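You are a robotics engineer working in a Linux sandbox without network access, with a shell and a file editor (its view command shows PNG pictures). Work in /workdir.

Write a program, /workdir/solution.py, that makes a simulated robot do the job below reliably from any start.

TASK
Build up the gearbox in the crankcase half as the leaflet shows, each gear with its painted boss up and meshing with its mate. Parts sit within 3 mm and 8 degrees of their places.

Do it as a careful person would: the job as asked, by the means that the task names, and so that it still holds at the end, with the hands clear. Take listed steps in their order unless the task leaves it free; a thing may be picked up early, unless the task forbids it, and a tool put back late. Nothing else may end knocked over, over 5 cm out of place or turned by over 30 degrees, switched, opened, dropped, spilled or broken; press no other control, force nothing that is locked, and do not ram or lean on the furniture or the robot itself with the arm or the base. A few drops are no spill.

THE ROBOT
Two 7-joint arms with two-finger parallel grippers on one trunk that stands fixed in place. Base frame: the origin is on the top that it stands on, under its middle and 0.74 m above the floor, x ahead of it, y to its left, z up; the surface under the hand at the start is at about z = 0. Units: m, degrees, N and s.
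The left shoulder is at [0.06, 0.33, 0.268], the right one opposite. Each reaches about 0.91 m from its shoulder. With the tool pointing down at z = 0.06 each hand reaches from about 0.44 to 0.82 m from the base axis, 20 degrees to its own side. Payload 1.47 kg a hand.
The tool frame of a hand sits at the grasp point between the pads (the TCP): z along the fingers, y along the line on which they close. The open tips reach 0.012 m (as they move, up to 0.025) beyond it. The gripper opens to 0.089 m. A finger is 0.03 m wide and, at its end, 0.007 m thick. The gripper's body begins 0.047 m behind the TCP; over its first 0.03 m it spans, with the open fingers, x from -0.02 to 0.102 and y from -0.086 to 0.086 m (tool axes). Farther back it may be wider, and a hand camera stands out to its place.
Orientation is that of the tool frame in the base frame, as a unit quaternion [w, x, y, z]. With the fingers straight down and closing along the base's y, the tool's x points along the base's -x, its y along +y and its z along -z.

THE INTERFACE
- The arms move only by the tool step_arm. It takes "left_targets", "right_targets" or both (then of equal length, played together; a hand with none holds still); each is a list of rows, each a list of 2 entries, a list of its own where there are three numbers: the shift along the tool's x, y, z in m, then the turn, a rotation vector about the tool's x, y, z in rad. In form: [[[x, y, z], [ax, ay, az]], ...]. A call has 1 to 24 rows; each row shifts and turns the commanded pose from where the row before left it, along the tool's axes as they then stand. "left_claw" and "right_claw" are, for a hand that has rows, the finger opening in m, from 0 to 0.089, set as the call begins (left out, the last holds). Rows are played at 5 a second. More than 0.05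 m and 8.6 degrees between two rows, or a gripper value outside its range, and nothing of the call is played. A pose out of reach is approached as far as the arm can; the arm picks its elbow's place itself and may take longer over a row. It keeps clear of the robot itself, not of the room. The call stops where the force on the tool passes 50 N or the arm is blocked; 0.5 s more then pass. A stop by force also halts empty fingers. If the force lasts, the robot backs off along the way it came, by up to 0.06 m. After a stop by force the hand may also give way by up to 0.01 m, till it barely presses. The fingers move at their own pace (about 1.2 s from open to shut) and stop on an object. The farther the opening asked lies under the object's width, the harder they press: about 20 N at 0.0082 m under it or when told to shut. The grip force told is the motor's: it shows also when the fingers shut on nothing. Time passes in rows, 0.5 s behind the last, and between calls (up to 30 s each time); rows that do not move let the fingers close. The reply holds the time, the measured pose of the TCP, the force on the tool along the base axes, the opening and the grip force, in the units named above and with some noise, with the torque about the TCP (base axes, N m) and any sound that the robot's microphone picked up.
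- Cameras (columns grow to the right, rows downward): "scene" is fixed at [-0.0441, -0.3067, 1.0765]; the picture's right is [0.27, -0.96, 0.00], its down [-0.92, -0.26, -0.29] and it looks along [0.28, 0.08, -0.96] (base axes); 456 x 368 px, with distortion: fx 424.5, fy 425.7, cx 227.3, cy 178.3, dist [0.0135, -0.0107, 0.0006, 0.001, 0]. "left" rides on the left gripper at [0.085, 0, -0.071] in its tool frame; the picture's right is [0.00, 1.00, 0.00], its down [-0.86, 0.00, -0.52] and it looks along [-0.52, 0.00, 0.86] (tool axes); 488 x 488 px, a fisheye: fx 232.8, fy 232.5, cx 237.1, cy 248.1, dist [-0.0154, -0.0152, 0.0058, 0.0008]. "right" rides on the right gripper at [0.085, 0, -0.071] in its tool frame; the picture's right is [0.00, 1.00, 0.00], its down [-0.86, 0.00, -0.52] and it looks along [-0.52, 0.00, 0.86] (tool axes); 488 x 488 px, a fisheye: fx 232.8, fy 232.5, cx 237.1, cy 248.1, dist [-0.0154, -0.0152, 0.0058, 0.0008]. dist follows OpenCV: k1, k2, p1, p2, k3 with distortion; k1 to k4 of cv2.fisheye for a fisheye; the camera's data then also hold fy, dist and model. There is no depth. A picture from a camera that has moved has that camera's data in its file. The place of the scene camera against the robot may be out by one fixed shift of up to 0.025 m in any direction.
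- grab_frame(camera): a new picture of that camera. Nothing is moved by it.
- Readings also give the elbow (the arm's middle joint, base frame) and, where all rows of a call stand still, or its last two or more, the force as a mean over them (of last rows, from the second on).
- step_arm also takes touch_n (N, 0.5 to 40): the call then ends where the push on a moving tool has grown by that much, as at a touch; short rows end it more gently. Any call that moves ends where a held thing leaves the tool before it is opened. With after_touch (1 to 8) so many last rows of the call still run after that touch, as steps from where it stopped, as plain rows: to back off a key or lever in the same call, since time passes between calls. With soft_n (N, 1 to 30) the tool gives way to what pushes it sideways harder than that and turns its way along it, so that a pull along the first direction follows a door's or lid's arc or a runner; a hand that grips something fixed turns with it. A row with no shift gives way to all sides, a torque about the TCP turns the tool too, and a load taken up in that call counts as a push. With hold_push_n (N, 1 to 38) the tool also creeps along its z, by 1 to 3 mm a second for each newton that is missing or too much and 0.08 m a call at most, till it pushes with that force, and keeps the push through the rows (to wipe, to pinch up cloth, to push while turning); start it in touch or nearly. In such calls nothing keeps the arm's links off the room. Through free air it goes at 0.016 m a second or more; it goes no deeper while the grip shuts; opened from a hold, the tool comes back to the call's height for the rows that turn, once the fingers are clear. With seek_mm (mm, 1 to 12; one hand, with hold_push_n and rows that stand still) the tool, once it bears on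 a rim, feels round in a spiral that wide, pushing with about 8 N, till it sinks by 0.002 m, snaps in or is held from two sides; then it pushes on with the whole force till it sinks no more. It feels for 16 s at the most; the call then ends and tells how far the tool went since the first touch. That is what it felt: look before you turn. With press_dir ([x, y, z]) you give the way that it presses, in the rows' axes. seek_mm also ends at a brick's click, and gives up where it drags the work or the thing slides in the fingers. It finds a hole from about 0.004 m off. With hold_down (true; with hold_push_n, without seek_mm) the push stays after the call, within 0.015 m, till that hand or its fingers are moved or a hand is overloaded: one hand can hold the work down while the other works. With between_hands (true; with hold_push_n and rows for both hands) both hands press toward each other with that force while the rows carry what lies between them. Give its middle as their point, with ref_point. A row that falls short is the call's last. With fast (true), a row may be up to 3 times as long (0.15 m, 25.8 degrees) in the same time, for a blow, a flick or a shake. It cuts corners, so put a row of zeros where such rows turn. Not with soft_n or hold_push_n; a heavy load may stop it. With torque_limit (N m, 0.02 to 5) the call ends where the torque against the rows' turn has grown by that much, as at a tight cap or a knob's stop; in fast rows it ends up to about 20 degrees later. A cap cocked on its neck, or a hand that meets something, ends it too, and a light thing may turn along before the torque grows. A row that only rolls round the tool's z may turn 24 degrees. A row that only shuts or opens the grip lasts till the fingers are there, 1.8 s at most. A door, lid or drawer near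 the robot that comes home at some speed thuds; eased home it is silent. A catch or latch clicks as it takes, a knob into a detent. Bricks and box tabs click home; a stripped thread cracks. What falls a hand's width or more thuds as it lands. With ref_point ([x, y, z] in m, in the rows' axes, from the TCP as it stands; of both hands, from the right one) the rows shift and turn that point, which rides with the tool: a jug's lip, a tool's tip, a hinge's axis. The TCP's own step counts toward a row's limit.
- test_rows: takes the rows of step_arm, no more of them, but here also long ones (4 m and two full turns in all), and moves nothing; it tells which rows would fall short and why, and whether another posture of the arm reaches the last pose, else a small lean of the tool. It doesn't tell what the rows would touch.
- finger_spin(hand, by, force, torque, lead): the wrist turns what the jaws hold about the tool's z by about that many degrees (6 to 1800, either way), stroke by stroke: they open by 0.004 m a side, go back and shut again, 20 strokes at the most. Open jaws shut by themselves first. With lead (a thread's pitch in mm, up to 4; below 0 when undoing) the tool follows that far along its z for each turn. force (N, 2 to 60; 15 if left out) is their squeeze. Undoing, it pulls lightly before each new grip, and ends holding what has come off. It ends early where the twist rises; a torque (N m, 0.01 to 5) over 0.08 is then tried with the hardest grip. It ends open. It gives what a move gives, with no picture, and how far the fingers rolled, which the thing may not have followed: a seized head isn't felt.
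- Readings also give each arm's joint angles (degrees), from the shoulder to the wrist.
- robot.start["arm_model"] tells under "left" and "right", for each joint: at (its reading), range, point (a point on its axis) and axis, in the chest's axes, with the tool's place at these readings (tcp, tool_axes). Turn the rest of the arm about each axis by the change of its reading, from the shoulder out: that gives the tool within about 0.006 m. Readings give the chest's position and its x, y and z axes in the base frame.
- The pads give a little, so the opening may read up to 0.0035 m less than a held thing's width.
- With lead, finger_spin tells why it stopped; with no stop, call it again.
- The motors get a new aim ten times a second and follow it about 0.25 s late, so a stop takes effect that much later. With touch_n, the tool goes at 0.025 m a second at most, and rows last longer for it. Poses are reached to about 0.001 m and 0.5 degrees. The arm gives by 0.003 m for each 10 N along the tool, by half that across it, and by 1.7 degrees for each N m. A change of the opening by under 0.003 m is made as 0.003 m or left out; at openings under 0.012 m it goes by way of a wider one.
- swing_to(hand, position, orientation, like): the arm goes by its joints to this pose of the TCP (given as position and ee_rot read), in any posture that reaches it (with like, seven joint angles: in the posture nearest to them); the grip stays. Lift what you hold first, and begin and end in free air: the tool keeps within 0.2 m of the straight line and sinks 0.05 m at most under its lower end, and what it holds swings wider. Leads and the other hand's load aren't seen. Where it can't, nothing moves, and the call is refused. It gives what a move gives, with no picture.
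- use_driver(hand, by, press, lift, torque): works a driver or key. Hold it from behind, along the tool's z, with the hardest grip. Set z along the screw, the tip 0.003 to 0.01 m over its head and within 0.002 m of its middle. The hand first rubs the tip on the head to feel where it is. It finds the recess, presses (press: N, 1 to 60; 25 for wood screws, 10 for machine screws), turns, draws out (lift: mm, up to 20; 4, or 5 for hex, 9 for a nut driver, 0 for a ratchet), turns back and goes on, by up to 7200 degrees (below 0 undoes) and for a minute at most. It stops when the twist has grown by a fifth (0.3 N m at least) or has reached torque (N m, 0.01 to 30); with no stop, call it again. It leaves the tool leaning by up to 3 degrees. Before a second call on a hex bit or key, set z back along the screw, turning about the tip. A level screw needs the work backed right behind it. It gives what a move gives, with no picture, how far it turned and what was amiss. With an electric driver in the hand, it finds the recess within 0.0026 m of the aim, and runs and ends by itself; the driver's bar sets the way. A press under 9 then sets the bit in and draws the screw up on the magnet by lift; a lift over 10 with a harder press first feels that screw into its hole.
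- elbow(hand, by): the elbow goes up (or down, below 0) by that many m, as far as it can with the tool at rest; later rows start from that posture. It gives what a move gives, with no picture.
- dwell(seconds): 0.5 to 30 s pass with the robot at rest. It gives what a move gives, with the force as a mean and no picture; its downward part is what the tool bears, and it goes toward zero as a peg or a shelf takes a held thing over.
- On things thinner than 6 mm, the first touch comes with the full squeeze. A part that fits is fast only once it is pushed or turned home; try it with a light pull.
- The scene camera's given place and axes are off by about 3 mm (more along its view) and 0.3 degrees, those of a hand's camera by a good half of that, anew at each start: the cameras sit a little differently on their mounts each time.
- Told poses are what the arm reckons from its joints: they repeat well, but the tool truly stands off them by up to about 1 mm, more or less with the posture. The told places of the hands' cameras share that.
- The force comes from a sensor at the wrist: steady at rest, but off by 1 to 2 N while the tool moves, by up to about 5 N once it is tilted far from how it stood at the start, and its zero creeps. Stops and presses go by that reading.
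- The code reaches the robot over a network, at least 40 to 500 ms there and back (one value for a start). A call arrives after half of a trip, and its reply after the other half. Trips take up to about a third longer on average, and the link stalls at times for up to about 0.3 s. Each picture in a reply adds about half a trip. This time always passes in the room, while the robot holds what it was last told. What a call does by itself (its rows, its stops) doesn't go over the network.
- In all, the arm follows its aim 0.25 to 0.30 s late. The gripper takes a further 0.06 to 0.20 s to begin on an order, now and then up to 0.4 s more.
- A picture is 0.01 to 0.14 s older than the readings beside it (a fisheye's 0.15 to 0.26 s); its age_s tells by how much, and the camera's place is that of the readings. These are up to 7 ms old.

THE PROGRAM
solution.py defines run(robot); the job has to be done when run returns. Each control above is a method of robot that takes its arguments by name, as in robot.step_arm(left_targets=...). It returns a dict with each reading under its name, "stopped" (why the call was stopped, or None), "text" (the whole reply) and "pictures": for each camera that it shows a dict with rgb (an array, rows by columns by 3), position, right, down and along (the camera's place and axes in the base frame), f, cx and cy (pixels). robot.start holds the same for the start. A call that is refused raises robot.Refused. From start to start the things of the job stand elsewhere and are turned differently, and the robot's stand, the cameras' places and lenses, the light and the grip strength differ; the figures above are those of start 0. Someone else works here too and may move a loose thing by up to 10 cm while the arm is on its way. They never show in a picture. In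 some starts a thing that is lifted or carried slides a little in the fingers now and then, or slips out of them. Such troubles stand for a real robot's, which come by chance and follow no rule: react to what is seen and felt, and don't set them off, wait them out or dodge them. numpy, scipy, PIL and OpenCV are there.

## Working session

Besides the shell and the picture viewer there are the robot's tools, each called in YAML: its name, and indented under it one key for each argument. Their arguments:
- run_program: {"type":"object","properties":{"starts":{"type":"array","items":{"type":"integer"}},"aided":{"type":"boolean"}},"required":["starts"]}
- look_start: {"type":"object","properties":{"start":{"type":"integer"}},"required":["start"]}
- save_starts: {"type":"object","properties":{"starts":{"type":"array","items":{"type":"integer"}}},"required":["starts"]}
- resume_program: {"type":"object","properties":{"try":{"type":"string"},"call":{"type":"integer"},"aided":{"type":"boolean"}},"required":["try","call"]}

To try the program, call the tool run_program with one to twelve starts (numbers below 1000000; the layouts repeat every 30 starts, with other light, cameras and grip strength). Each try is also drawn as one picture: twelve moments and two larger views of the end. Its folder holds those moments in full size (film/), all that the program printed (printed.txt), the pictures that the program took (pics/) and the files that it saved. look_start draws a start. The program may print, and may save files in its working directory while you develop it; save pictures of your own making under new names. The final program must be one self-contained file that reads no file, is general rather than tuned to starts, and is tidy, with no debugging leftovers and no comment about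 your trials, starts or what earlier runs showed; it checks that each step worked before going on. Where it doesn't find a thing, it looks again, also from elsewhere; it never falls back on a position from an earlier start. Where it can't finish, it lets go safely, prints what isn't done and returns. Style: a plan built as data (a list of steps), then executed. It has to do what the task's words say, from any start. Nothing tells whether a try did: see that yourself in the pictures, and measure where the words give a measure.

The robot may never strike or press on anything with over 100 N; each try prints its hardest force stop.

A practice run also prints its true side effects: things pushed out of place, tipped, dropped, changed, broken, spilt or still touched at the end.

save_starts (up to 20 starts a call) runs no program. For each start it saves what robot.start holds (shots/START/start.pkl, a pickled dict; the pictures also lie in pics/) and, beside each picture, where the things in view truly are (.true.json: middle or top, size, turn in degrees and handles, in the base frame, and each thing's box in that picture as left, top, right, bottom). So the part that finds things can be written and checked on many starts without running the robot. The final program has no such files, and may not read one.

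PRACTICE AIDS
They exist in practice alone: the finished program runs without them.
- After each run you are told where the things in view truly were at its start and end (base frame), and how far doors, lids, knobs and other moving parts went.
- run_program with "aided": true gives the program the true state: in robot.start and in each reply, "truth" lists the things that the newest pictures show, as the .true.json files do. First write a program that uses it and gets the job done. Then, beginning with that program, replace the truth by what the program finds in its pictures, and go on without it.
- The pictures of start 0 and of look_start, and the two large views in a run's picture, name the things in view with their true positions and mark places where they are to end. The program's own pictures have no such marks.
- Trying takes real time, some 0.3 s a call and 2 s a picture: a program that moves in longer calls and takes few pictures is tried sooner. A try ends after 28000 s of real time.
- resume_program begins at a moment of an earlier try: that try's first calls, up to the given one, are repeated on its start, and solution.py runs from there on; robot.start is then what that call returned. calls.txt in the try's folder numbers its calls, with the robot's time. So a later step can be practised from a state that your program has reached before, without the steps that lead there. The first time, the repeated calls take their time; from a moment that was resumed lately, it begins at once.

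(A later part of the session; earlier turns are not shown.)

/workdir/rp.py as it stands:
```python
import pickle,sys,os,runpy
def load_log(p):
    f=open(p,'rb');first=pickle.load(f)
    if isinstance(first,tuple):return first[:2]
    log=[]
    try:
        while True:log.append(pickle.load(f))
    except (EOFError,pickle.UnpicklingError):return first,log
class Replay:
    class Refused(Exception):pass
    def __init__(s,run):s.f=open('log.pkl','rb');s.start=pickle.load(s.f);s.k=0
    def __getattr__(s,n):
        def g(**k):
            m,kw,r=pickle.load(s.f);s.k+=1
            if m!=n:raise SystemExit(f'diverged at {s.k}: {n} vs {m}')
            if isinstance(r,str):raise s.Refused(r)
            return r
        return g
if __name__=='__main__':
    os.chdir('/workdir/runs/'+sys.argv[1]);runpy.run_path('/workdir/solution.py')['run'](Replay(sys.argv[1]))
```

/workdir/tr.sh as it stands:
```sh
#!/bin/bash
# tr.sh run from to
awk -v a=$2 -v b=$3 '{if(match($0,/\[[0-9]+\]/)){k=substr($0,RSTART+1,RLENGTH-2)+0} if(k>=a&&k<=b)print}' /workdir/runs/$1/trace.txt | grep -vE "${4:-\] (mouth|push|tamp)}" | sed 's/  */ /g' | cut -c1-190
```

run_program:
  starts: [30,31,32,33,34,35,36,37,38,39,40,41]
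  aided: true

```text
start 30: the program ran to its end; ended at 756 s after 436 calls; force stops 0; side effects: none; picture: runs/029_start30/film.png
truly, at the start (base frame, m): shaft bearing middle [0.092, 0.025, 0.006], turned 144.0 degrees; shaft bearing middle [0.285, 0.076, 0.018], turned 180.0 degrees; main shaft middle [0.461, -0.065, 0.065], turned -90.0 degrees; lay shaft middle [0.461, -0.015, 0.065], turned -90.0 degrees; white marked lay gear middle [0.448, -0.48, 0.02], turned -90.0 degrees; red marked main gear middle [0.358, -0.046, 0.02], turned -101.0 degrees; red marked lay gear middle [0.474, -0.628, 0.02], turned -25.0 degrees; yellow marked main gear middle [0.358, 0.02, 0.02], turned -75.0 degrees; yellow marked lay gear middle [0.351, -0.465, 0.02], turned -173.0 degrees; blue marked main gear middle [0.383, 0.085, 0.02], turned -90.0 degrees; blue marked lay gear middle [0.371, -0.58, 0.02], turned -105.0 degrees; thrust washer middle [0.298, -0.06, 0.021], turned -90.0 degrees; thrust washer middle [0.298, 0.0, 0.021], turned -90.0 degrees; shift drum middle [0.506, 0.041, 0.046], turned -178.0 degrees; kick start spindle middle [0.461, 0.088, 0.062], turned -90.0 degrees; oil strainer middle [0.243, -0.48, 0.029], turned -90.0 degrees
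truly, at the end (base frame, m): shaft bearing middle [0.369, -0.295, 0.056], turned 46.0 degrees; shaft bearing middle [0.369, -0.253, 0.056], turned -153.0 degrees; main shaft middle [0.369, -0.253, 0.09], turned -177.0 degrees; lay shaft middle [0.369, -0.295, 0.09], turned -75.0 degrees; white marked lay gear middle [0.369, -0.295, 0.071], turned -111.0 degrees; red marked main gear middle [0.37, -0.253, 0.087], turned -91.0 degrees; red marked lay gear middle [0.369, -0.295, 0.087], turned 82.0 degrees; yellow marked main gear middle [0.37, -0.253, 0.103], turned -73.0 degrees; yellow marked lay gear middle [0.369, -0.295, 0.103], turned -59.0 degrees; blue marked main gear middle [0.369, -0.252, 0.119], turned -96.0 degrees; blue marked lay gear middle [0.369, -0.295, 0.119], turned 43.0 degrees; thrust washer middle [0.369, -0.295, 0.128], turned -79.0 degrees; thrust washer middle [0.369, -0.253, 0.128], turned -82.0 degrees; shift drum middle [0.43, -0.271, 0.084], turned 177.0 degrees; kick start spindle middle [0.357, -0.353, 0.082], turned -92.0 degrees; oil strainer middle [0.313, -0.26, 0.053], turned -91.0 degrees
[436] The gearbox is built up.
[436] sim 756 cpu 52 mem 280

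start 31: the program ran to its end; ended at 974 s after 520 calls; force stops 0; side effects: none; picture: runs/029_start31/film.png
truly, at the start (base frame, m): shaft bearing middle [0.085, -0.055, 0.006], turned 118.0 degrees; shaft bearing middle [0.169, 0.051, 0.018], turned 86.0 degrees; main shaft middle [0.411, 0.185, 0.065], turned -90.0 degrees; lay shaft middle [0.411, 0.235, 0.065], turned -90.0 degrees; white marked lay gear middle [0.398, -0.23, 0.02], turned -90.0 degrees; red marked main gear middle [0.329, 0.22, 0.02], turned 177.0 degrees; red marked lay gear middle [0.408, -0.362, 0.02], turned 116.0 degrees; yellow marked main gear middle [0.466, 0.292, 0.014], turned 160.0 degrees; yellow marked lay gear middle [0.308, -0.23, 0.02], turned -90.0 degrees; blue marked main gear middle [0.349, 0.321, 0.02], turned -4.0 degrees; blue marked lay gear middle [0.329, -0.301, 0.02], turned -172.0 degrees; thrust washer middle [0.248, 0.19, 0.021], turned -90.0 degrees; thrust washer middle [0.248, 0.25, 0.021], turned -90.0 degrees; shift drum middle [0.273, 0.214, 0.058], turned 41.0 degrees; kick start spindle middle [0.411, 0.338, 0.062], turned -90.0 degrees; oil strainer middle [0.193, -0.23, 0.029], turned -90.0 degrees
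truly, at the end (base frame, m): shaft bearing middle [0.319, -0.003, 0.056], turned 114.0 degrees; main shaft middle [0.319, -0.003, 0.09], turned -144.0 degrees; lay shaft middle [0.319, -0.045, 0.09], turned -132.0 degrees; white marked lay gear middle [0.32, -0.046, 0.071], turned 3.0 degrees; red marked lay gear middle [0.319, -0.046, 0.087], turned -168.0 degrees; yellow marked lay gear middle [0.32, -0.045, 0.103], turned -22.0 degrees; blue marked main gear middle [0.319, -0.003, 0.119], turned -48.0 degrees; blue marked lay gear middle [0.319, -0.045, 0.119], turned -97.0 degrees; thrust washer middle [0.32, -0.045, 0.128], turned -84.0 degrees; thrust washer middle [0.32, -0.003, 0.128], turned -122.0 degrees; shift drum middle [0.379, -0.021, 0.084], turned -63.0 degrees; kick start spindle middle [0.307, -0.103, 0.082], turned -168.0 degrees; oil strainer middle [0.263, -0.01, 0.053], turned 90.0 degrees; hollow dowel middle [0.245, -0.111, 0.06], turned -154.0 degrees; hollow dowel middle [0.394, 0.085, 0.06], turned 92.0 degrees; blue work shirt middle [0.322, 0.527, 0.048], its own corners (two of the hem, then the upper outer ends) [[0.313, 0.621, 0.008], [0.341, 0.516, 0.006], [0.19, 0.605, 0.016], [0.381, 0.597, 0.005]], the middle of its top edge [0.289, 0.415, 0.008], 12% lying open
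[57] main shaft's bearing: it slipped out of the fingers
[389] shift drum: it slipped out of the fingers
[472] near dowel: the fingers met something
[520] The gearbox is built up.
[520] sim 974 cpu 82 mem 276

start 32: the program ran to its end; ended at 929 s after 507 calls; force stops 0; side effects: none; picture: runs/029_start32/film.png
truly, at the start (base frame, m): shaft bearing middle [0.196, -0.018, 0.018], turned 24.0 degrees; shaft bearing middle [0.241, 0.333, 0.018], turned 20.0 degrees; main shaft middle [0.398, 0.381, 0.064], turned 65.0 degrees; lay shaft middle [0.462, 0.285, 0.065], turned -90.0 degrees; white marked lay gear middle [0.446, -0.159, 0.02], turned -30.0 degrees; red marked main gear middle [0.425, 0.22, 0.02], turned 89.0 degrees; red marked lay gear middle [0.511, -0.303, 0.016], turned 118.0 degrees; yellow marked main gear middle [0.379, 0.305, 0.02], turned -80.0 degrees; yellow marked lay gear middle [0.347, -0.186, 0.02], turned -147.0 degrees; blue marked main gear middle [0.311, 0.394, 0.02], turned -20.0 degrees; blue marked lay gear middle [0.414, -0.306, 0.02], turned 168.0 degrees; thrust washer middle [0.298, 0.24, 0.021], turned -90.0 degrees; thrust washer middle [0.298, 0.3, 0.021], turned -90.0 degrees; shift drum middle [0.321, 0.246, 0.058], turned 86.0 degrees; kick start spindle middle [0.389, 0.362, 0.026], turned -108.0 degrees; oil strainer middle [0.243, -0.18, 0.029], turned -90.0 degrees
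truly, at the end (base frame, m): shaft bearing middle [0.369, 0.047, 0.056], turned 55.0 degrees; main shaft middle [0.369, 0.047, 0.09], turned -43.0 degrees; lay shaft middle [0.369, 0.005, 0.09], turned -143.0 degrees; white marked lay gear middle [0.369, 0.005, 0.071], turned 66.0 degrees; red marked main gear middle [0.369, 0.047, 0.087], turned 26.0 degrees; red marked lay gear middle [0.369, 0.004, 0.087], turned -167.0 degrees; yellow marked main gear middle [0.369, 0.047, 0.103], turned -131.0 degrees; yellow marked lay gear middle [0.369, 0.004, 0.103], turned -94.0 degrees; blue marked main gear middle [0.369, 0.047, 0.119], turned -36.0 degrees; blue marked lay gear middle [0.369, 0.005, 0.119], turned -113.0 degrees; thrust washer middle [0.369, 0.005, 0.128], turned -97.0 degrees; thrust washer middle [0.369, 0.047, 0.128], turned 107.0 degrees; shift drum middle [0.429, 0.029, 0.084], turned 85.0 degrees; kick start spindle middle [0.357, -0.053, 0.082], turned 16.0 degrees; oil strainer middle [0.313, 0.04, 0.053], turned -90.0 degrees; hollow dowel middle [0.443, 0.135, 0.06], turned -127.0 degrees
[153] white lay gear: it is not where it was
[167] white lay gear: it lies otherwise than it seemed
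[220] red lay gear: it lies otherwise than it seemed
[507] The gearbox is built up.
[507] sim 929 cpu 81 mem 285

start 33: the program ran to its end; ended at 1329 s after 627 calls; force stops 1, the hardest at 50 N; side effects: none; picture: runs/029_start33/film.png
truly, at the start (base frame, m): shaft bearing middle [0.09, 0.003, 0.006], turned -155.0 degrees; shaft bearing middle [0.162, -0.014, 0.018], turned 85.0 degrees; main shaft middle [0.446, 0.349, 0.064], turned 27.0 degrees; lay shaft middle [0.411, 0.235, 0.065], turned -90.0 degrees; white marked lay gear middle [0.398, -0.23, 0.02], turned -90.0 degrees; red marked main gear middle [0.467, 0.292, 0.008], turned -89.0 degrees; red marked lay gear middle [0.443, -0.323, 0.02], turned 117.0 degrees; yellow marked main gear middle [0.345, 0.327, 0.02], turned -27.0 degrees; yellow marked lay gear middle [0.308, -0.23, 0.02], turned -90.0 degrees; blue marked main gear middle [0.254, 0.347, 0.02], turned -107.0 degrees; blue marked lay gear middle [0.288, -0.348, 0.02], turned 76.0 degrees; thrust washer middle [0.248, 0.19, 0.021], turned -90.0 degrees; thrust washer middle [0.248, 0.25, 0.021], turned -90.0 degrees; shift drum middle [0.298, 0.208, 0.058], turned 36.0 degrees; kick start spindle middle [0.285, 0.283, 0.056], turned -21.0 degrees; oil strainer middle [0.193, -0.23, 0.029], turned -90.0 degrees
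truly, at the end (base frame, m): shaft bearing middle [0.319, -0.003, 0.056], turned -4.0 degrees; main shaft middle [0.319, -0.003, 0.09], turned -70.0 degrees; lay shaft middle [0.319, -0.045, 0.09], turned -133.0 degrees; white marked lay gear middle [0.319, -0.045, 0.071], turned 4.0 degrees; red marked main gear middle [0.319, -0.003, 0.087], turned -166.0 degrees; red marked lay gear middle [0.32, -0.045, 0.087], turned -151.0 degrees; yellow marked main gear middle [0.319, -0.003, 0.103], turned -54.0 degrees; yellow marked lay gear middle [0.32, -0.045, 0.103], turned -31.0 degrees; blue marked main gear middle [0.319, -0.003, 0.119], turned -127.0 degrees; blue marked lay gear middle [0.32, -0.045, 0.119], turned 176.0 degrees; thrust washer middle [0.319, -0.003, 0.128], turned -53.0 degrees; thrust washer middle [0.32, -0.045, 0.128], turned -70.0 degrees; shift drum middle [0.379, -0.021, 0.084], turned -18.0 degrees; kick start spindle middle [0.307, -0.103, 0.082], turned -84.0 degrees; oil strainer middle [0.263, -0.01, 0.053], turned 90.0 degrees; hollow dowel middle [0.393, 0.085, 0.06], turned -65.0 degrees
[50] main shaft's bearing: it is not where it was
[268] blue main gear: the fingers met something
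[300] blue lay gear: it slipped out of the fingers
[393] shift drum: something is not where it was
[414] shift drum: the fingers met something
[428] shift drum: the fingers met something
[452] shift drum: the left arm falls short
[472] shift drum: the fingers met something
[627] The gearbox is built up.
[627] sim 1329 cpu 106 mem 307

start 34: the program ran to its end; ended at 1008 s after 507 calls; force stops 0; side effects: none; picture: runs/029_start34/film.png
truly, at the start (base frame, m): shaft bearing middle [0.166, 0.019, 0.018], turned -53.0 degrees; shaft bearing middle [0.247, 0.333, 0.018], turned 20.0 degrees; main shaft middle [0.461, 0.28, 0.052], turned 126.0 degrees; lay shaft middle [0.411, 0.185, 0.065], turned -90.0 degrees; white marked lay gear middle [0.398, -0.28, 0.02], turned -90.0 degrees; red marked main gear middle [0.373, 0.147, 0.02], turned 167.0 degrees; red marked lay gear middle [0.441, -0.406, 0.02], turned -98.0 degrees; yellow marked main gear middle [0.333, 0.21, 0.02], turned -89.0 degrees; yellow marked lay gear middle [0.308, -0.28, 0.02], turned -90.0 degrees; blue marked main gear middle [0.333, 0.285, 0.02], turned -90.0 degrees; blue marked lay gear middle [0.308, -0.375, 0.02], turned -90.0 degrees; thrust washer middle [0.248, 0.14, 0.021], turned -90.0 degrees; thrust washer middle [0.248, 0.201, 0.021], turned -91.0 degrees; shift drum middle [0.321, 0.177, 0.029], turned 82.0 degrees; kick start spindle middle [0.411, 0.288, 0.062], turned -90.0 degrees; oil strainer middle [0.193, -0.28, 0.029], turned -90.0 degrees
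truly, at the end (base frame, m): shaft bearing middle [0.319, -0.053, 0.056], turned -123.0 degrees; main shaft middle [0.319, -0.053, 0.09], turned 44.0 degrees; lay shaft middle [0.319, -0.095, 0.09], turned -126.0 degrees; white marked lay gear middle [0.32, -0.095, 0.071], turned 10.0 degrees; red marked lay gear middle [0.319, -0.095, 0.087], turned -6.0 degrees; yellow marked lay gear middle [0.319, -0.094, 0.103], turned 8.0 degrees; blue marked main gear middle [0.319, -0.053, 0.119], turned -138.0 degrees; blue marked lay gear middle [0.319, -0.095, 0.119], turned 42.0 degrees; thrust washer middle [0.319, -0.053, 0.128], turned -84.0 degrees; thrust washer middle [0.319, -0.095, 0.128], turned -94.0 degrees; shift drum middle [0.379, -0.071, 0.084], turned 136.0 degrees; kick start spindle middle [0.307, -0.153, 0.082], turned -161.0 degrees; oil strainer middle [0.263, -0.06, 0.053], turned 89.0 degrees; hollow dowel middle [0.245, -0.161, 0.06], turned 81.0 degrees; hollow dowel middle [0.394, 0.035, 0.06], turned 168.0 degrees; blue work shirt middle [0.312, 0.497, 0.048], its own corners (two of the hem, then the upper outer ends) [[0.304, 0.592, 0.008], [0.331, 0.486, 0.006], [0.182, 0.578, 0.016], [0.372, 0.566, 0.005]], the middle of its top edge [0.277, 0.386, 0.008], 12% lying open
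[48] main shaft's bearing: it is not where it was
[507] The gearbox is built up.
[507] sim 1008 cpu 67 mem 284

start 35: the program ran to its end; ended at 893 s after 469 calls; force stops 0; side effects: none; picture: runs/029_start35/film.png
truly, at the start (base frame, m): shaft bearing middle [0.141, 0.199, 0.018], turned 85.0 degrees; shaft bearing middle [0.163, 0.487, 0.018], turned 2.0 degrees; main shaft middle [0.439, 0.44, 0.064], turned 24.0 degrees; lay shaft middle [0.412, 0.385, 0.065], turned -90.0 degrees; white marked lay gear middle [0.398, -0.08, 0.02], turned -90.0 degrees; red marked main gear middle [0.333, 0.335, 0.02], turned -90.0 degrees; red marked lay gear middle [0.46, -0.192, 0.017], turned 26.0 degrees; yellow marked main gear middle [0.352, 0.419, 0.02], turned -128.0 degrees; yellow marked lay gear middle [0.317, -0.102, 0.02], turned 59.0 degrees; blue marked main gear middle [0.358, 0.504, 0.02], turned -178.0 degrees; blue marked lay gear middle [0.304, -0.196, 0.02], turned -177.0 degrees; thrust washer middle [0.248, 0.34, 0.021], turned -90.0 degrees; thrust washer middle [0.248, 0.4, 0.021], turned -90.0 degrees; shift drum middle [0.251, 0.469, 0.058], turned -147.0 degrees; kick start spindle middle [0.283, 0.349, 0.056], turned 62.0 degrees; oil strainer middle [0.193, -0.08, 0.029], turned -90.0 degrees
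truly, at the end (base frame, m): shaft bearing middle [0.319, 0.147, 0.056], turned -137.0 degrees; main shaft middle [0.319, 0.147, 0.09], turned -70.0 degrees; lay shaft middle [0.319, 0.105, 0.09], turned -149.0 degrees; white marked lay gear middle [0.319, 0.105, 0.071], turned -82.0 degrees; red marked main gear middle [0.319, 0.147, 0.087], turned 145.0 degrees; red marked lay gear middle [0.319, 0.105, 0.087], turned 95.0 degrees; yellow marked main gear middle [0.319, 0.147, 0.103], turned 142.0 degrees; yellow marked lay gear middle [0.319, 0.105, 0.103], turned 124.0 degrees; blue marked main gear middle [0.319, 0.147, 0.119], turned 34.0 degrees; blue marked lay gear middle [0.319, 0.105, 0.119], turned -114.0 degrees; thrust washer middle [0.319, 0.105, 0.128], turned 106.0 degrees; thrust washer middle [0.319, 0.147, 0.128], turned -92.0 degrees; shift drum middle [0.379, 0.129, 0.084], turned 177.0 degrees; kick start spindle middle [0.307, 0.047, 0.082], turned 16.0 degrees; oil strainer middle [0.264, 0.14, 0.053], turned -90.0 degrees; hollow dowel middle [0.245, 0.038, 0.06], turned -31.0 degrees
[469] The gearbox is built up.
[469] sim 893 cpu 49 mem 275

start 36: the program ran to its end; ended at 850 s after 461 calls; force stops 0; side effects: none; picture: runs/029_start36/film.png
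truly, at the start (base frame, m): shaft bearing middle [0.217, 0.35, 0.018], turned 69.0 degrees; shaft bearing middle [0.18, -0.032, 0.018], turned -58.0 degrees; main shaft middle [0.462, 0.236, 0.052], turned -38.0 degrees; lay shaft middle [0.411, 0.235, 0.065], turned -90.0 degrees; white marked lay gear middle [0.398, -0.23, 0.02], turned -90.0 degrees; red marked main gear middle [0.346, 0.201, 0.02], turned 86.0 degrees; red marked lay gear middle [0.398, -0.325, 0.02], turned -90.0 degrees; yellow marked main gear middle [0.333, 0.26, 0.02], turned -90.0 degrees; yellow marked lay gear middle [0.309, -0.207, 0.02], turned -126.0 degrees; blue marked main gear middle [0.353, 0.345, 0.02], turned -169.0 degrees; blue marked lay gear middle [0.331, -0.336, 0.02], turned 95.0 degrees; thrust washer middle [0.248, 0.19, 0.021], turned -90.0 degrees; thrust washer middle [0.248, 0.253, 0.021], turned -90.0 degrees; shift drum middle [0.465, 0.289, 0.046], turned 178.0 degrees; kick start spindle middle [0.249, 0.231, 0.064], turned 146.0 degrees; oil strainer middle [0.193, -0.23, 0.029], turned -90.0 degrees
truly, at the end (base frame, m): shaft bearing middle [0.319, -0.003, 0.056], turned -20.0 degrees; main shaft middle [0.319, -0.003, 0.09], turned -124.0 degrees; lay shaft middle [0.319, -0.045, 0.09], turned -121.0 degrees; white marked lay gear middle [0.319, -0.045, 0.071], turned 5.0 degrees; red marked main gear middle [0.319, -0.003, 0.087], turned 18.0 degrees; red marked lay gear middle [0.319, -0.045, 0.087], turned 3.0 degrees; yellow marked lay gear middle [0.319, -0.045, 0.103], turned -42.0 degrees; blue marked main gear middle [0.319, -0.003, 0.119], turned 48.0 degrees; blue marked lay gear middle [0.319, -0.045, 0.119], turned -177.0 degrees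; thrust washer middle [0.319, -0.004, 0.128], turned -93.0 degrees; thrust washer middle [0.319, -0.045, 0.128], turned -99.0 degrees; shift drum middle [0.379, -0.021, 0.084], turned 166.0 degrees; kick start spindle middle [0.307, -0.103, 0.082], turned 96.0 degrees; oil strainer middle [0.263, -0.01, 0.053], turned 90.0 degrees; hollow dowel middle [0.245, -0.112, 0.06], turned 7.0 degrees; hollow dowel middle [0.393, 0.085, 0.06], turned -110.0 degrees
[461] The gearbox is built up.
[461] sim 850 cpu 49 mem 272

start 37: the program ran to its end; ended at 1075 s after 576 calls; force stops 0; side effects: none; picture: runs/029_start37/film.png
truly, at the start (base frame, m): shaft bearing middle [0.203, 0.383, 0.018], turned 157.0 degrees; shaft bearing middle [0.186, 0.141, 0.018], turned -110.0 degrees; main shaft middle [0.365, 0.317, 0.064], turned 81.0 degrees; lay shaft middle [0.411, 0.285, 0.065], turned -90.0 degrees; white marked lay gear middle [0.416, -0.176, 0.02], turned 11.0 degrees; red marked main gear middle [0.367, 0.222, 0.02], turned 26.0 degrees; red marked lay gear middle [0.3, -0.312, 0.02], turned -10.0 degrees; yellow marked main gear middle [0.302, 0.291, 0.02], turned -114.0 degrees; yellow marked lay gear middle [0.308, -0.18, 0.02], turned -90.0 degrees; blue marked main gear middle [0.333, 0.385, 0.02], turned -90.0 degrees; blue marked lay gear middle [0.287, -0.243, 0.02], turned -92.0 degrees; thrust washer middle [0.248, 0.24, 0.021], turned -90.0 degrees; thrust washer middle [0.248, 0.3, 0.021], turned -90.0 degrees; shift drum middle [0.264, 0.369, 0.058], turned 119.0 degrees; kick start spindle middle [0.311, 0.22, 0.026], turned -89.0 degrees; oil strainer middle [0.193, -0.18, 0.029], turned -90.0 degrees
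truly, at the end (base frame, m): shaft bearing middle [0.319, 0.047, 0.056], turned -64.0 degrees; main shaft middle [0.319, 0.047, 0.09], turned 41.0 degrees; lay shaft middle [0.319, 0.005, 0.09], turned -139.0 degrees; white marked lay gear middle [0.319, 0.004, 0.071], turned -2.0 degrees; red marked main gear middle [0.319, 0.047, 0.087], turned -43.0 degrees; red marked lay gear middle [0.319, 0.005, 0.087], turned 59.0 degrees; yellow marked main gear middle [0.32, 0.047, 0.103], turned -155.0 degrees; yellow marked lay gear middle [0.319, 0.004, 0.103], turned -116.0 degrees; blue marked main gear middle [0.32, 0.047, 0.119], turned 159.0 degrees; blue marked lay gear middle [0.319, 0.005, 0.119], turned -68.0 degrees; thrust washer middle [0.319, 0.047, 0.128], turned -102.0 degrees; thrust washer middle [0.319, 0.005, 0.128], turned -98.0 degrees; shift drum middle [0.379, 0.029, 0.084], turned 91.0 degrees; kick start spindle middle [0.307, -0.053, 0.082], turned 34.0 degrees; oil strainer middle [0.263, 0.04, 0.053], turned -90.0 degrees; hollow dowel middle [0.245, -0.062, 0.06], turned -30.0 degrees
[248] yellow lay gear: it slipped out of the fingers
[310] blue lay gear: it slipped out of the fingers
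[334] blue lay gear: it slipped out of the fingers
[506] near dowel: the left arm falls short
[576] The gearbox is built up.
[576] sim 1075 cpu 75 mem 279

start 38: the program ran to its end; ended at 937 s after 463 calls; force stops 0; side effects: none; picture: runs/029_start38/film.png
truly, at the start (base frame, m): shaft bearing middle [0.244, 0.055, 0.018], turned 8.0 degrees; shaft bearing middle [0.078, 0.195, 0.006], turned 75.0 degrees; main shaft middle [0.461, 0.235, 0.065], turned -90.0 degrees; lay shaft middle [0.462, 0.285, 0.065], turned -90.0 degrees; white marked lay gear middle [0.468, -0.186, 0.02], turned 96.0 degrees; red marked main gear middle [0.351, 0.229, 0.02], turned 81.0 degrees; red marked lay gear middle [0.486, -0.291, 0.02], turned -180.0 degrees; yellow marked main gear middle [0.318, 0.399, 0.02], turned -13.0 degrees; yellow marked lay gear middle [0.346, -0.171, 0.02], turned -139.0 degrees; blue marked main gear middle [0.404, 0.326, 0.02], turned 97.0 degrees; blue marked lay gear middle [0.343, -0.26, 0.02], turned -179.0 degrees; thrust washer middle [0.298, 0.24, 0.021], turned -90.0 degrees; thrust washer middle [0.298, 0.3, 0.021], turned -90.0 degrees; shift drum middle [0.317, 0.309, 0.058], turned -71.0 degrees; kick start spindle middle [0.506, 0.376, 0.044], turned -142.0 degrees; oil strainer middle [0.243, -0.18, 0.029], turned -90.0 degrees
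truly, at the end (base frame, m): shaft bearing middle [0.369, 0.047, 0.056], turned -54.0 degrees; main shaft middle [0.369, 0.047, 0.09], turned -148.0 degrees; lay shaft middle [0.369, 0.005, 0.09], turned -138.0 degrees; white marked lay gear middle [0.369, 0.005, 0.071], turned 173.0 degrees; red marked main gear middle [0.369, 0.047, 0.087], turned 25.0 degrees; red marked lay gear middle [0.369, 0.005, 0.087], turned -82.0 degrees; yellow marked lay gear middle [0.369, 0.005, 0.103], turned -80.0 degrees; blue marked main gear middle [0.369, 0.047, 0.119], turned 44.0 degrees; blue marked lay gear middle [0.369, 0.005, 0.119], turned -96.0 degrees; thrust washer middle [0.369, 0.046, 0.128], turned -96.0 degrees; thrust washer middle [0.369, 0.005, 0.128], turned -102.0 degrees; shift drum middle [0.429, 0.029, 0.084], turned -76.0 degrees; kick start spindle middle [0.357, -0.053, 0.082], turned 137.0 degrees; oil strainer middle [0.314, 0.039, 0.053], turned -90.0 degrees; hollow dowel middle [0.295, -0.062, 0.06], turned -147.0 degrees; hollow dowel middle [0.444, 0.135, 0.06], turned 18.0 degrees
[463] The gearbox is built up.
[463] sim 937 cpu 58 mem 274

start 39: the program ran to its end; ended at 1212 s after 517 calls; force stops 0; side effects: none; picture: runs/029_start39/film.png
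truly, at the start (base frame, m): shaft bearing middle [0.148, -0.072, 0.006], turned -60.0 degrees; shaft bearing middle [0.24, 0.121, 0.018], turned 149.0 degrees; main shaft middle [0.461, 0.135, 0.065], turned -90.0 degrees; lay shaft middle [0.461, 0.185, 0.065], turned -90.0 degrees; white marked lay gear middle [0.442, -0.294, 0.02], turned 103.0 degrees; red marked main gear middle [0.383, 0.135, 0.02], turned -90.0 degrees; red marked lay gear middle [0.448, -0.375, 0.02], turned -90.0 degrees; yellow marked main gear middle [0.383, 0.21, 0.02], turned -90.0 degrees; yellow marked lay gear middle [0.355, -0.309, 0.02], turned 175.0 degrees; blue marked main gear middle [0.356, 0.285, 0.02], turned 152.0 degrees; blue marked lay gear middle [0.337, -0.427, 0.02], turned 53.0 degrees; thrust washer middle [0.298, 0.14, 0.021], turned -90.0 degrees; thrust washer middle [0.298, 0.2, 0.021], turned -90.0 degrees; shift drum middle [0.511, 0.214, 0.046], turned -143.0 degrees; kick start spindle middle [0.382, 0.283, 0.032], turned 54.0 degrees; oil strainer middle [0.243, -0.28, 0.029], turned -90.0 degrees
truly, at the end (base frame, m): shaft bearing middle [0.369, -0.053, 0.056], turned 122.0 degrees; main shaft middle [0.369, -0.053, 0.09], turned -106.0 degrees; lay shaft middle [0.369, -0.095, 0.09], turned -120.0 degrees; white marked lay gear middle [0.369, -0.095, 0.071], turned -175.0 degrees; red marked main gear middle [0.369, -0.053, 0.087], turned -111.0 degrees; red marked lay gear middle [0.369, -0.095, 0.087], turned -9.0 degrees; yellow marked main gear middle [0.369, -0.053, 0.103], turned -125.0 degrees; yellow marked lay gear middle [0.369, -0.095, 0.103], turned -109.0 degrees; blue marked main gear middle [0.37, -0.053, 0.119], turned 142.0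 degrees; blue marked lay gear middle [0.369, -0.095, 0.119], turned 164.0 degrees; thrust washer middle [0.369, -0.053, 0.128], turned -94.0 degrees; thrust washer middle [0.369, -0.095, 0.128], turned -106.0 degrees; shift drum middle [0.429, -0.071, 0.084], turned -145.0 degrees; kick start spindle middle [0.357, -0.153, 0.082], turned -2.0 degrees; oil strainer middle [0.313, -0.06, 0.053], turned -90.0 degrees; hollow dowel middle [0.295, -0.162, 0.06], turned -125.0 degrees
[193] red lay gear: it slipped out of the fingers
[445] near dowel: it slipped out of the fingers
[517] The gearbox is built up.
[517] sim 1212 cpu 93 mem 282

start 40: the program ran to its end; ended at 866 s after 455 calls; force stops 0; side effects: none; picture: runs/029_start40/film.png
truly, at the start (base frame, m): shaft bearing middle [0.125, -0.089, 0.012], turned -46.0 degrees; shaft bearing middle [0.21, 0.311, 0.018], turned 45.0 degrees; main shaft middle [0.411, 0.185, 0.065], turned -90.0 degrees; lay shaft middle [0.411, 0.235, 0.065], turned -90.0 degrees; white marked lay gear middle [0.398, -0.23, 0.02], turned -90.0 degrees; red marked main gear middle [0.3, 0.19, 0.02], turned -75.0 degrees; red marked lay gear middle [0.417, -0.315, 0.02], turned 121.0 degrees; yellow marked main gear middle [0.333, 0.26, 0.02], turned -90.0 degrees; yellow marked lay gear middle [0.314, -0.187, 0.02], turned 86.0 degrees; blue marked main gear middle [0.333, 0.335, 0.02], turned -90.0 degrees; blue marked lay gear middle [0.307, -0.366, 0.02], turned -148.0 degrees; thrust washer middle [0.248, 0.19, 0.021], turned -90.0 degrees; thrust washer middle [0.248, 0.25, 0.021], turned -90.0 degrees; shift drum middle [0.46, 0.275, 0.046], turned 127.0 degrees; kick start spindle middle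 [0.273, 0.259, 0.056], turned 73.0 degrees; oil strainer middle [0.193, -0.23, 0.029], turned -90.0 degrees
truly, at the end (base frame, m): shaft bearing middle [0.319, -0.003, 0.056], turned 61.0 degrees; main shaft middle [0.319, -0.003, 0.09], turned -103.0 degrees; lay shaft middle [0.319, -0.045, 0.09], turned -131.0 degrees; white marked lay gear middle [0.319, -0.045, 0.071], turned -25.0 degrees; red marked lay gear middle [0.319, -0.045, 0.087], turned -157.0 degrees; yellow marked lay gear middle [0.32, -0.045, 0.103], turned 150.0 degrees; blue marked main gear middle [0.319, -0.003, 0.119], turned -101.0 degrees; blue marked lay gear middle [0.319, -0.045, 0.119], turned -54.0 degrees; thrust washer middle [0.319, -0.003, 0.128], turned -95.0 degrees; thrust washer middle [0.319, -0.046, 0.128], turned -110.0 degrees; shift drum middle [0.379, -0.022, 0.084], turned 121.0 degrees; kick start spindle middle [0.307, -0.103, 0.082], turned 18.0 degrees; oil strainer middle [0.263, -0.01, 0.053], turned 90.0 degrees; hollow dowel middle [0.245, -0.111, 0.06], turned -122.0 degrees; hollow dowel middle [0.394, 0.085, 0.06], turned -80.0 degrees; blue work shirt middle [0.236, 0.538, 0.048], its own corners (two of the hem, then the upper outer ends) [[0.235, 0.633, 0.008], [0.254, 0.526, 0.006], [0.112, 0.628, 0.016], [0.301, 0.602, 0.005]], the middle of its top edge [0.194, 0.43, 0.008], 12% lying open
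[455] The gearbox is built up.
[455] sim 866 cpu 58 mem 273

start 41: the program ran to its end; ended at 843 s after 465 calls; force stops 0; side effects: none; picture: runs/029_start41/film.png
truly, at the start (base frame, m): shaft bearing middle [0.103, -0.046, 0.006], turned 118.0 degrees; shaft bearing middle [0.231, 0.007, 0.018], turned -27.0 degrees; main shaft middle [0.302, 0.255, 0.064], turned -59.0 degrees; lay shaft middle [0.461, 0.185, 0.065], turned -90.0 degrees; white marked lay gear middle [0.457, -0.26, 0.02], turned 141.0 degrees; red marked main gear middle [0.4, 0.136, 0.02], turned -143.0 degrees; red marked lay gear middle [0.496, -0.375, 0.02], turned 22.0 degrees; yellow marked main gear middle [0.383, 0.21, 0.02], turned -90.0 degrees; yellow marked lay gear middle [0.358, -0.28, 0.02], turned -90.0 degrees; blue marked main gear middle [0.392, 0.3, 0.02], turned 59.0 degrees; blue marked lay gear middle [0.384, -0.409, 0.02], turned 175.0 degrees; thrust washer middle [0.298, 0.14, 0.021], turned -90.0 degrees; thrust washer middle [0.298, 0.2, 0.021], turned -90.0 degrees; shift drum middle [0.323, 0.198, 0.058], turned -96.0 degrees; kick start spindle middle [0.517, 0.265, 0.044], turned -171.0 degrees; oil strainer middle [0.243, -0.28, 0.029], turned -90.0 degrees
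truly, at the end (base frame, m): shaft bearing middle [0.369, -0.053, 0.056], turned -67.0 degrees; main shaft middle [0.369, -0.053, 0.09], turned -90.0 degrees; lay shaft middle [0.369, -0.095, 0.09], turned -124.0 degrees; white marked lay gear middle [0.369, -0.096, 0.071], turned -148.0 degrees; red marked main gear middle [0.369, -0.053, 0.087], turned -155.0 degrees; red marked lay gear middle [0.369, -0.096, 0.087], turned 99.0 degrees; yellow marked main gear middle [0.369, -0.053, 0.103], turned -130.0 degrees; yellow marked lay gear middle [0.37, -0.095, 0.103], turned -13.0 degrees; blue marked main gear middle [0.369, -0.053, 0.119], turned 72.0 degrees; blue marked lay gear middle [0.369, -0.095, 0.119], turned -78.0 degrees; thrust washer middle [0.369, -0.053, 0.128], turned -95.0 degrees; thrust washer middle [0.369, -0.095, 0.128], turned -92.0 degrees; shift drum middle [0.429, -0.072, 0.084], turned -84.0 degrees; kick start spindle middle [0.357, -0.153, 0.082], turned 121.0 degrees; oil strainer middle [0.313, -0.061, 0.053], turned -90.0 degrees; hollow dowel middle [0.295, -0.162, 0.06], turned 147.0 degrees
[465] The gearbox is built up.
[465] sim 843 cpu 49 mem 272
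```

```bash
cd /workdir && export OMP_NUM_THREADS=1 OPENBLAS_NUM_THREADS=1; ./tr.sh 029_start33 255 560 'mouth|push|tamp'; python t_moved.py $(ls -d runs/029_start* | xargs -n1 basename) 2>&1 | cut -c1-220| tail -40
```

```text
 [259] seat rise -2 sc 0.81 at0 0.81 share 0.80 true d[-0.1 0.1 0.1] t0
== [261] carry t572 blue main gear seat left cost 1.0 grip w24,9.3,0,15.0,0 at [-65. 350. 20.] lean 0 tilt 0 twist 79>-3
 [265] inspect [-0.1 0.2 -0. ] tilt 0.0 score 0.94 0.91 was 0.66 true d[0.4 0. 0.1] t0
>>> [268] blue main gear: the fingers met something
== [269] carry t587 blue main gear seat left cost 2.4 grip w24,9.3,0,6.0,180 at [-65. 350. 20.] lean 0 tilt 0 twist -59>-22
 [273] inspect [-0. -0.2 -0. ] tilt 0.0 score 0.89 0.86 was 0.66 true d[ 0.4 -0.2 0.1] t0
 [276] closed gap 23.9 force 24.4 off [-0.1 -0.2 0.3]
 [281] held [-0.1 -0.1 0.1] tilt 0.1 sc 0.72 true d[ 0.6 0.4 -0. ] t0
 [284] down left -0.1 F [-0.6 0.4 -0.1] xy [-0.4 -0.7]
 [289] seat rise -1 sc 0.74 at0 0.74 share 0.85 true d[0.7 0.1 0.1] t0
== [291] carry t631 blue lay gear seat right cost 0.6 grip w24,9.3,0,15.0,0 at [ -31. -346. 20.] lean 0 tilt 0 twist -2>47
 [295] inspect [-0.3 -0.3 0. ] tilt 0.0 score 0.89 0.88 was 0.65 true d[ 0.9 -0.8 0.1] t0
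 [298] closed gap 23.7 force 25.0 off [ 0.7 -0.9 0.6]
 ! 299 stopped in row 5 (right hand): the held thing left the tool; the commanded pose is now the measured one
>>> [300] blue lay gear: it slipped out of the fingers
 [308] locate blue lay gear 0.80 [ 288. -348. 20.] t0 true d[ 0.3 -0.7 0.1] t0
== [309] carry t670 blue lay gear seat right cost 1.0 grip w24,9.3,0,15.0,0 at [ -31. -345. 20.] lean 0 tilt 0 twist -1>47
 [313] inspect [ 0.6 -0.5 0. ] tilt 0.0 score 0.90 0.87 was 0.80 true d[ 0.9 -1.2 0.1] t0
 [316] closed gap 23.7 force 25.0 off [ 0.7 -0.2 1.1]
 [320] held [-0.1 0. 0.3] tilt 0.2 sc 0.76 true d[1. 0.6 0.2] t0
 [323] down left 0.0 F [0.1 0.2 0.5] xy [0.6 0.4]
 [328] seat rise 1 sc 0.69 at0 0.69 share 0.84 true d[-0.1 0.1 0.1] t0
== [329] carry t707 thrust washer seat right cost 5.2 grip w27,-2.0,30,0.0,180 at [-72. 193. 21.] lean 30 tilt 0 twist -42>33
 [333] inspect [0.8 0.3 0. ] tilt 0.0 score 0.85 0.86 was 0.77 true d[0.9 0.1 0. ] t0
 [336] closed gap 26.7 force 19.1 off [ 0.2 -0.3 0.1]
 [340] held [-0.1 0.2 0.1] tilt 0.2 sc 0.62 true d[ 0.5 -0.3 0.2] t0
 [343] down left -0.0 F [-0.5 0.5 0.3] xy [ 0.8 -0.3]
 [348] seat rise 0 sc 0.59 at0 0.59 share 0.76 true d[ 0.7 0.1 -0. ] t0
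== [350] carry t762 shift drum ASIDE [-130. -77. 12.] t0 left cost 6.8 grip w34,48.0,0,15.0,0 at [-21. 210. 58.] lean 0 tilt 0 twist -5>15
 [354] inspect [-0.2 0.3 -0. ] tilt 0.0 score 0.79 0.76 was 0.73 true d[ 0.2 -0.3 0.1] t0
 [357] closed gap 34.0 force 25.0 off [-0.2 0.6 0.2]
 [361] held [ 1.6 -0. 0.4] tilt 5.5 sc 0.67 true d[ 1.2 -1.9 0.1] t1
== [367] carry t794 thrust washer seat left cost 3.2 grip w27,-5.5,0,15.0,0 at [-71. 253. 21.] lean 0 tilt 0 twist -82>-30
 [371] inspect [ 0. -0.3 -0. ] tilt 0.0 score 0.84 0.87 was 0.75 true d[ 0.4 -0.3 -0. ] t0
 [374] closed gap 26.7 force 24.7 off [-0.2 0.2 -0.4]
 [378] held [-0.2 0. 0. ] tilt 0.0 sc 0.63 true d[0.7 0.5 0.5] t0
 [381] down left -0.2 F [-0.2 0.6 0.4] xy [-0.1 -0.4]
 [386] seat rise 0 sc 0.53 at0 0.53 share 0.76 true d[-0.1 0.1 -0. ] t0
== [390] carry t837 shift drum seat right cost 0.1 grip w34,48.0,0,15.0,0 at [-130. -77. 58.] lean 0 tilt 0 twist -10>-29
 [393] review shift drum 0.46/0.73
>>> [393] shift drum: something is not where it was
 [404] locate shift drum 0.72 [ 207. -128. 29.] t90 true d[ 0.2 -0.9 0.1] t90
 test: right hand would fall short: row 11 (row 11: the arm would meet the robot's body; short by 0.048 m and 0.0 degrees; another posture of the arm reaches the last pose)
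== [407] carry t888 shift drum ASIDE [ 0. -117. 235.] t45 right cost 16.6 grip w34,34.0,90,-6.0,0 at [-113. -125. 29.] lean 20 tilt 90 twist 41>-97
 [411] inspect [-0.3 1.1 0. ] tilt 90.0 score 0.70 0.75 was 0.72 true d[-0.1 0.2 0.1] t90
>>> [414] shift drum: the fingers met something
 test: right hand would fall short: row 10 (row 10: the arm would meet the robot's body; short by 0.048 m and 0.0 degrees; another posture of the arm reaches the last pose)
== [420] carry t923 shift drum ASIDE [ 0. 3. 235.] t45 left cost 17.1 grip w34,34.0,90,-6.0,180 at [-113. -124. 29.] lean 20 tilt 90 twist 14>-56
 [425] inspect [ 0.4 -1.3 0. ] tilt 90.0 score 0.77 0.80 was 0.72 true d[ 0.3 -1.1 0.1] t90
>>> [428] shift drum: the fingers met something
 test: right hand would fall short: row 11 (row 11: the arm would meet the robot's body; short by 0.048 m and 0.0 degrees; another posture of the arm reaches the last pose)
 test: right hand would fall short: row 11 (row 11: the arm would meet the robot's body; short by 0.048 m and 0.0 degrees; another posture of the arm reaches the last pose)
 test: right hand would fall short: row 11 (row 11: the arm would meet the robot's body; short by 0.048 m and 0.0 degrees; another posture of the arm reaches the last pose)
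 test: right hand would fall short: row 11 (row 11: the arm would meet the robot's body; short by 0.048 m and 0.0 degrees; another posture of the arm reaches the last pose)
 test: right hand would fall short: row 11 (row 11: the arm would meet the robot's body; short by 0.048 m and 0.0 degrees; another posture of the arm reaches the last pose)
 test: right hand would fall short: row 11 (row 11: the arm would meet the robot's body; short by 0.048 m and 0.0 degrees; another posture of the arm reaches the last pose)
 test: right hand would fall short: row 11 (row 11: the arm would meet the robot's body; short by 0.048 m and 0.0 degrees; another posture of the arm reaches the last pose)
 test: right hand would fall short: row 11 (row 11: the arm would meet the robot's body; short by 0.048 m and 0.0 degrees; another posture of the arm reaches the last pose)
 test: right hand would fall short: row 11, 20, 21 (row 11: the arm would meet the robot's body; short by 0.048 m and 0.0 degrees; another posture of the arm reaches the last pose)
 test: right hand would fall short: row 11 (row 11: the arm would meet the robot's body; short by 0.048 m and 0.0 degrees; another posture of the arm reaches the last pose)
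== [442] carry t957 shift drum ASIDE [ 0. 3. 235.] t45 left cost 19.2 grip w34,34.0,90,-6.0,180 at [-112. -125. 29.] lean 20 tilt 90 twist 14>-56
>>> [452] shift drum: the left arm falls short
 test: right hand would fall short: row 11 (row 11: the arm would meet the robot's body; short by 0.048 m and 0.0 degrees; another posture of the arm reaches the last pose)
 test: right hand would fall short: row 11 (row 11: the arm would meet the robot's body; short by 0.048 m and 0.0 degrees; another posture of the arm reaches the last pose)
 test: right hand would fall short: row 11 (row 11: the arm would meet the robot's body; short by 0.048 m and 0.0 degrees; another posture of the arm reaches the last pose)
 test: right hand would fall short: row 11 (row 11: the arm would meet the robot's body; short by 0.048 m and 0.0 degrees; another posture of the arm reaches the last pose)
 test: right hand would fall short: row 11 (row 11: the arm would meet the robot's body; short by 0.048 m and 0.0 degrees; another posture of the arm reaches the last pose)
 test: right hand would fall short: row 11 (row 11: the arm would meet the robot's body; short by 0.048 m and 0.0 degrees; another posture of the arm reaches the last pose)
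 test: right hand would fall short: row 11 (row 11: the arm would meet the robot's body; short by 0.048 m and 0.0 degrees; another posture of the arm reaches the last pose)
 test: right hand would fall short: row 11 (row 11: the arm would meet the robot's body; short by 0.048 m and 0.0 degrees; another posture of the arm reaches the last pose)
 test: right hand would fall short: row 11, 20, 21 (row 11: the arm would meet the robot's body; short by 0.048 m and 0.0 degrees; another posture of the arm reaches the last pose)
 test: right hand would fall short: row 11 (row 11: the arm would meet the robot's body; short by 0.048 m and 0.0 degrees; another posture of the arm reaches the last pose)
== [465] carry t1006 shift drum ASIDE [ 0. -117. 235.] t68 right cost 19.3 grip w34,34.0,90,-6.0,0 at [-112. -125. 29.] lean 20 tilt 90 twist 42>-111
 [469] inspect [-0.4 1.3 -0. ] tilt 90.0 score 0.71 0.74 was 0.72 true d[-0. 0.2 0.1] t90
>>> [472] shift drum: the fingers met something
 test: right hand would fall short: row 10 (row 10: the arm would meet the robot's body; short by 0.049 m and 0.0 degrees; another posture of the arm reaches the last pose)
 test: right hand would fall short: row 10 (row 10: the arm would meet the robot's body; short by 0.049 m and 0.0 degrees; another posture of the arm reaches the last pose)
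 test: right hand would fall short: row 10 (row 10: the arm would meet the robot's body; short by 0.049 m and 0.0 degrees; another posture of the arm reaches the last pose)
 test: right hand would fall short: row 10 (row 10: the arm would meet the robot's body; short by 0.049 m and 0.0 degrees; another posture of the arm reaches the last pose)
 test: right hand would fall short: row 10 (row 10: the arm would meet the robot's body; short by 0.049 m and 0.0 degrees; another posture of the arm reaches the last pose)
 test: right hand would fall short: row 10 (row 10: the arm would meet the robot's body; short by 0.049 m and 0.0 degrees; another posture of the arm reaches the last pose)
 test: right hand would fall short: row 10 (row 10: the arm would meet the robot's body; short by 0.049 m and 0.0 degrees; another posture of the arm reaches the last pose)
 test: right hand would fall short: row 10 (row 10: the arm would meet the robot's body; short by 0.049 m and 0.0 degrees; another posture of the arm reaches the last pose)
 test: right hand would fall short: row 10, 19, 20 (row 10: the arm would meet the robot's body; short by 0.049 m and 0.0 degrees; another posture of the arm reaches the last pose)
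 test: right hand would fall short: row 10 (row 10: the arm would meet the robot's body; short by 0.049 m and 0.0 degrees; another posture of the arm reaches the last pose)
== [495] carry t1054 shift drum ASIDE [ 0. 123. 235.] t45 left cost 20.1 grip w34,34.0,90,-6.0,0 at [-113. -124. 29.] lean 20 tilt 90 twist -165>97
 [500] inspect [-0.2 -0.5 0. ] tilt 90.0 score 0.74 0.73 was 0.72 true d[-0.2 -0.3 0.1] t90
 [503] closed gap 33.2 force 25.1 off [-0.2 0.2 -1.3]
 [509] held [-0.5 0.1 0.4] tilt 1.0 sc 0.68 true d[ 0.2 -0.3 0.6] t45
 [513] held [ 0.3 0.1 -0.2] tilt 0.3 sc 0.68 true d[0.3 0.1 0.5] t45
== [513] carry t1100 shift drum seat right cost 0.7 grip w34,48.0,0,15.0,0 at [ -2. 90. 268.] lean 44 tilt 44 twist -51>-29
 [516] closed gap 33.6 force 25.2 off [-0.2 0.1 -1.2]
 [523] held [0.6 0.2 0.4] tilt 0.6 sc 0.54 true d[ 0.6 0. -0.1] t0
 [526] down left -0.3 F [0.2 0.2 0.3] xy [ 0.3 -0.4]
 [532] seat rise 1 sc 0.60 at0 0.60 share 0.98 true d[0.8 0.1 0.1] t0
== [535] carry t1145 kick start spindle seat left cost 0.3 grip w14,54.0,0,15.0,0 at [-34. 286. 56.] lean 0 tilt 0 twist -4>-15
 [539] inspect [-0.5 -0.7 -0. ] tilt 0.0 score 0.76 0.77 was 0.64 true d[ 0.1 -0.2 0.2] t0
 [542] closed gap 14.0 force 25.3 off [-0.2 0.1 -0.6]
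 [546] held [-0.2 0. 0.6] tilt 1.0 sc 0.60 true d[-0.3 0.4 0.3] t1
 [549] down left 0.2 F [-0.8 0.7 -0.3] xy [-0.2 0.2]
 [554] seat rise 0 sc 0.58 at0 0.58 share 0.95 true d[ 1. -0.1 0.2] t0
== [555] carry t1182 dowel seat left cost 3.3 grip w10,12.0,0,15.0,0 at [-104. -170. 22.] lean 0 tilt 0 twist -7>1
 [559] inspect [-1.3 -0.5 -0. ] tilt 0.0 score 0.76 0.83 was 0.66 
029_start31 hollow dowel between 81 81 [ 118. -213.   10.] > [ 278. -332.   22.] tilt 0 ['159 bearing seat right cost 1.7 grip w34']
029_start34 hollow dowel between 464 487 [ 125. -238.   10.] > [ 245. -161.   60.] tilt 0 ['919 dowel seat right cost 8.0 grip w10,9', '958 oil strainer seat right cost 5.8 gri']
```

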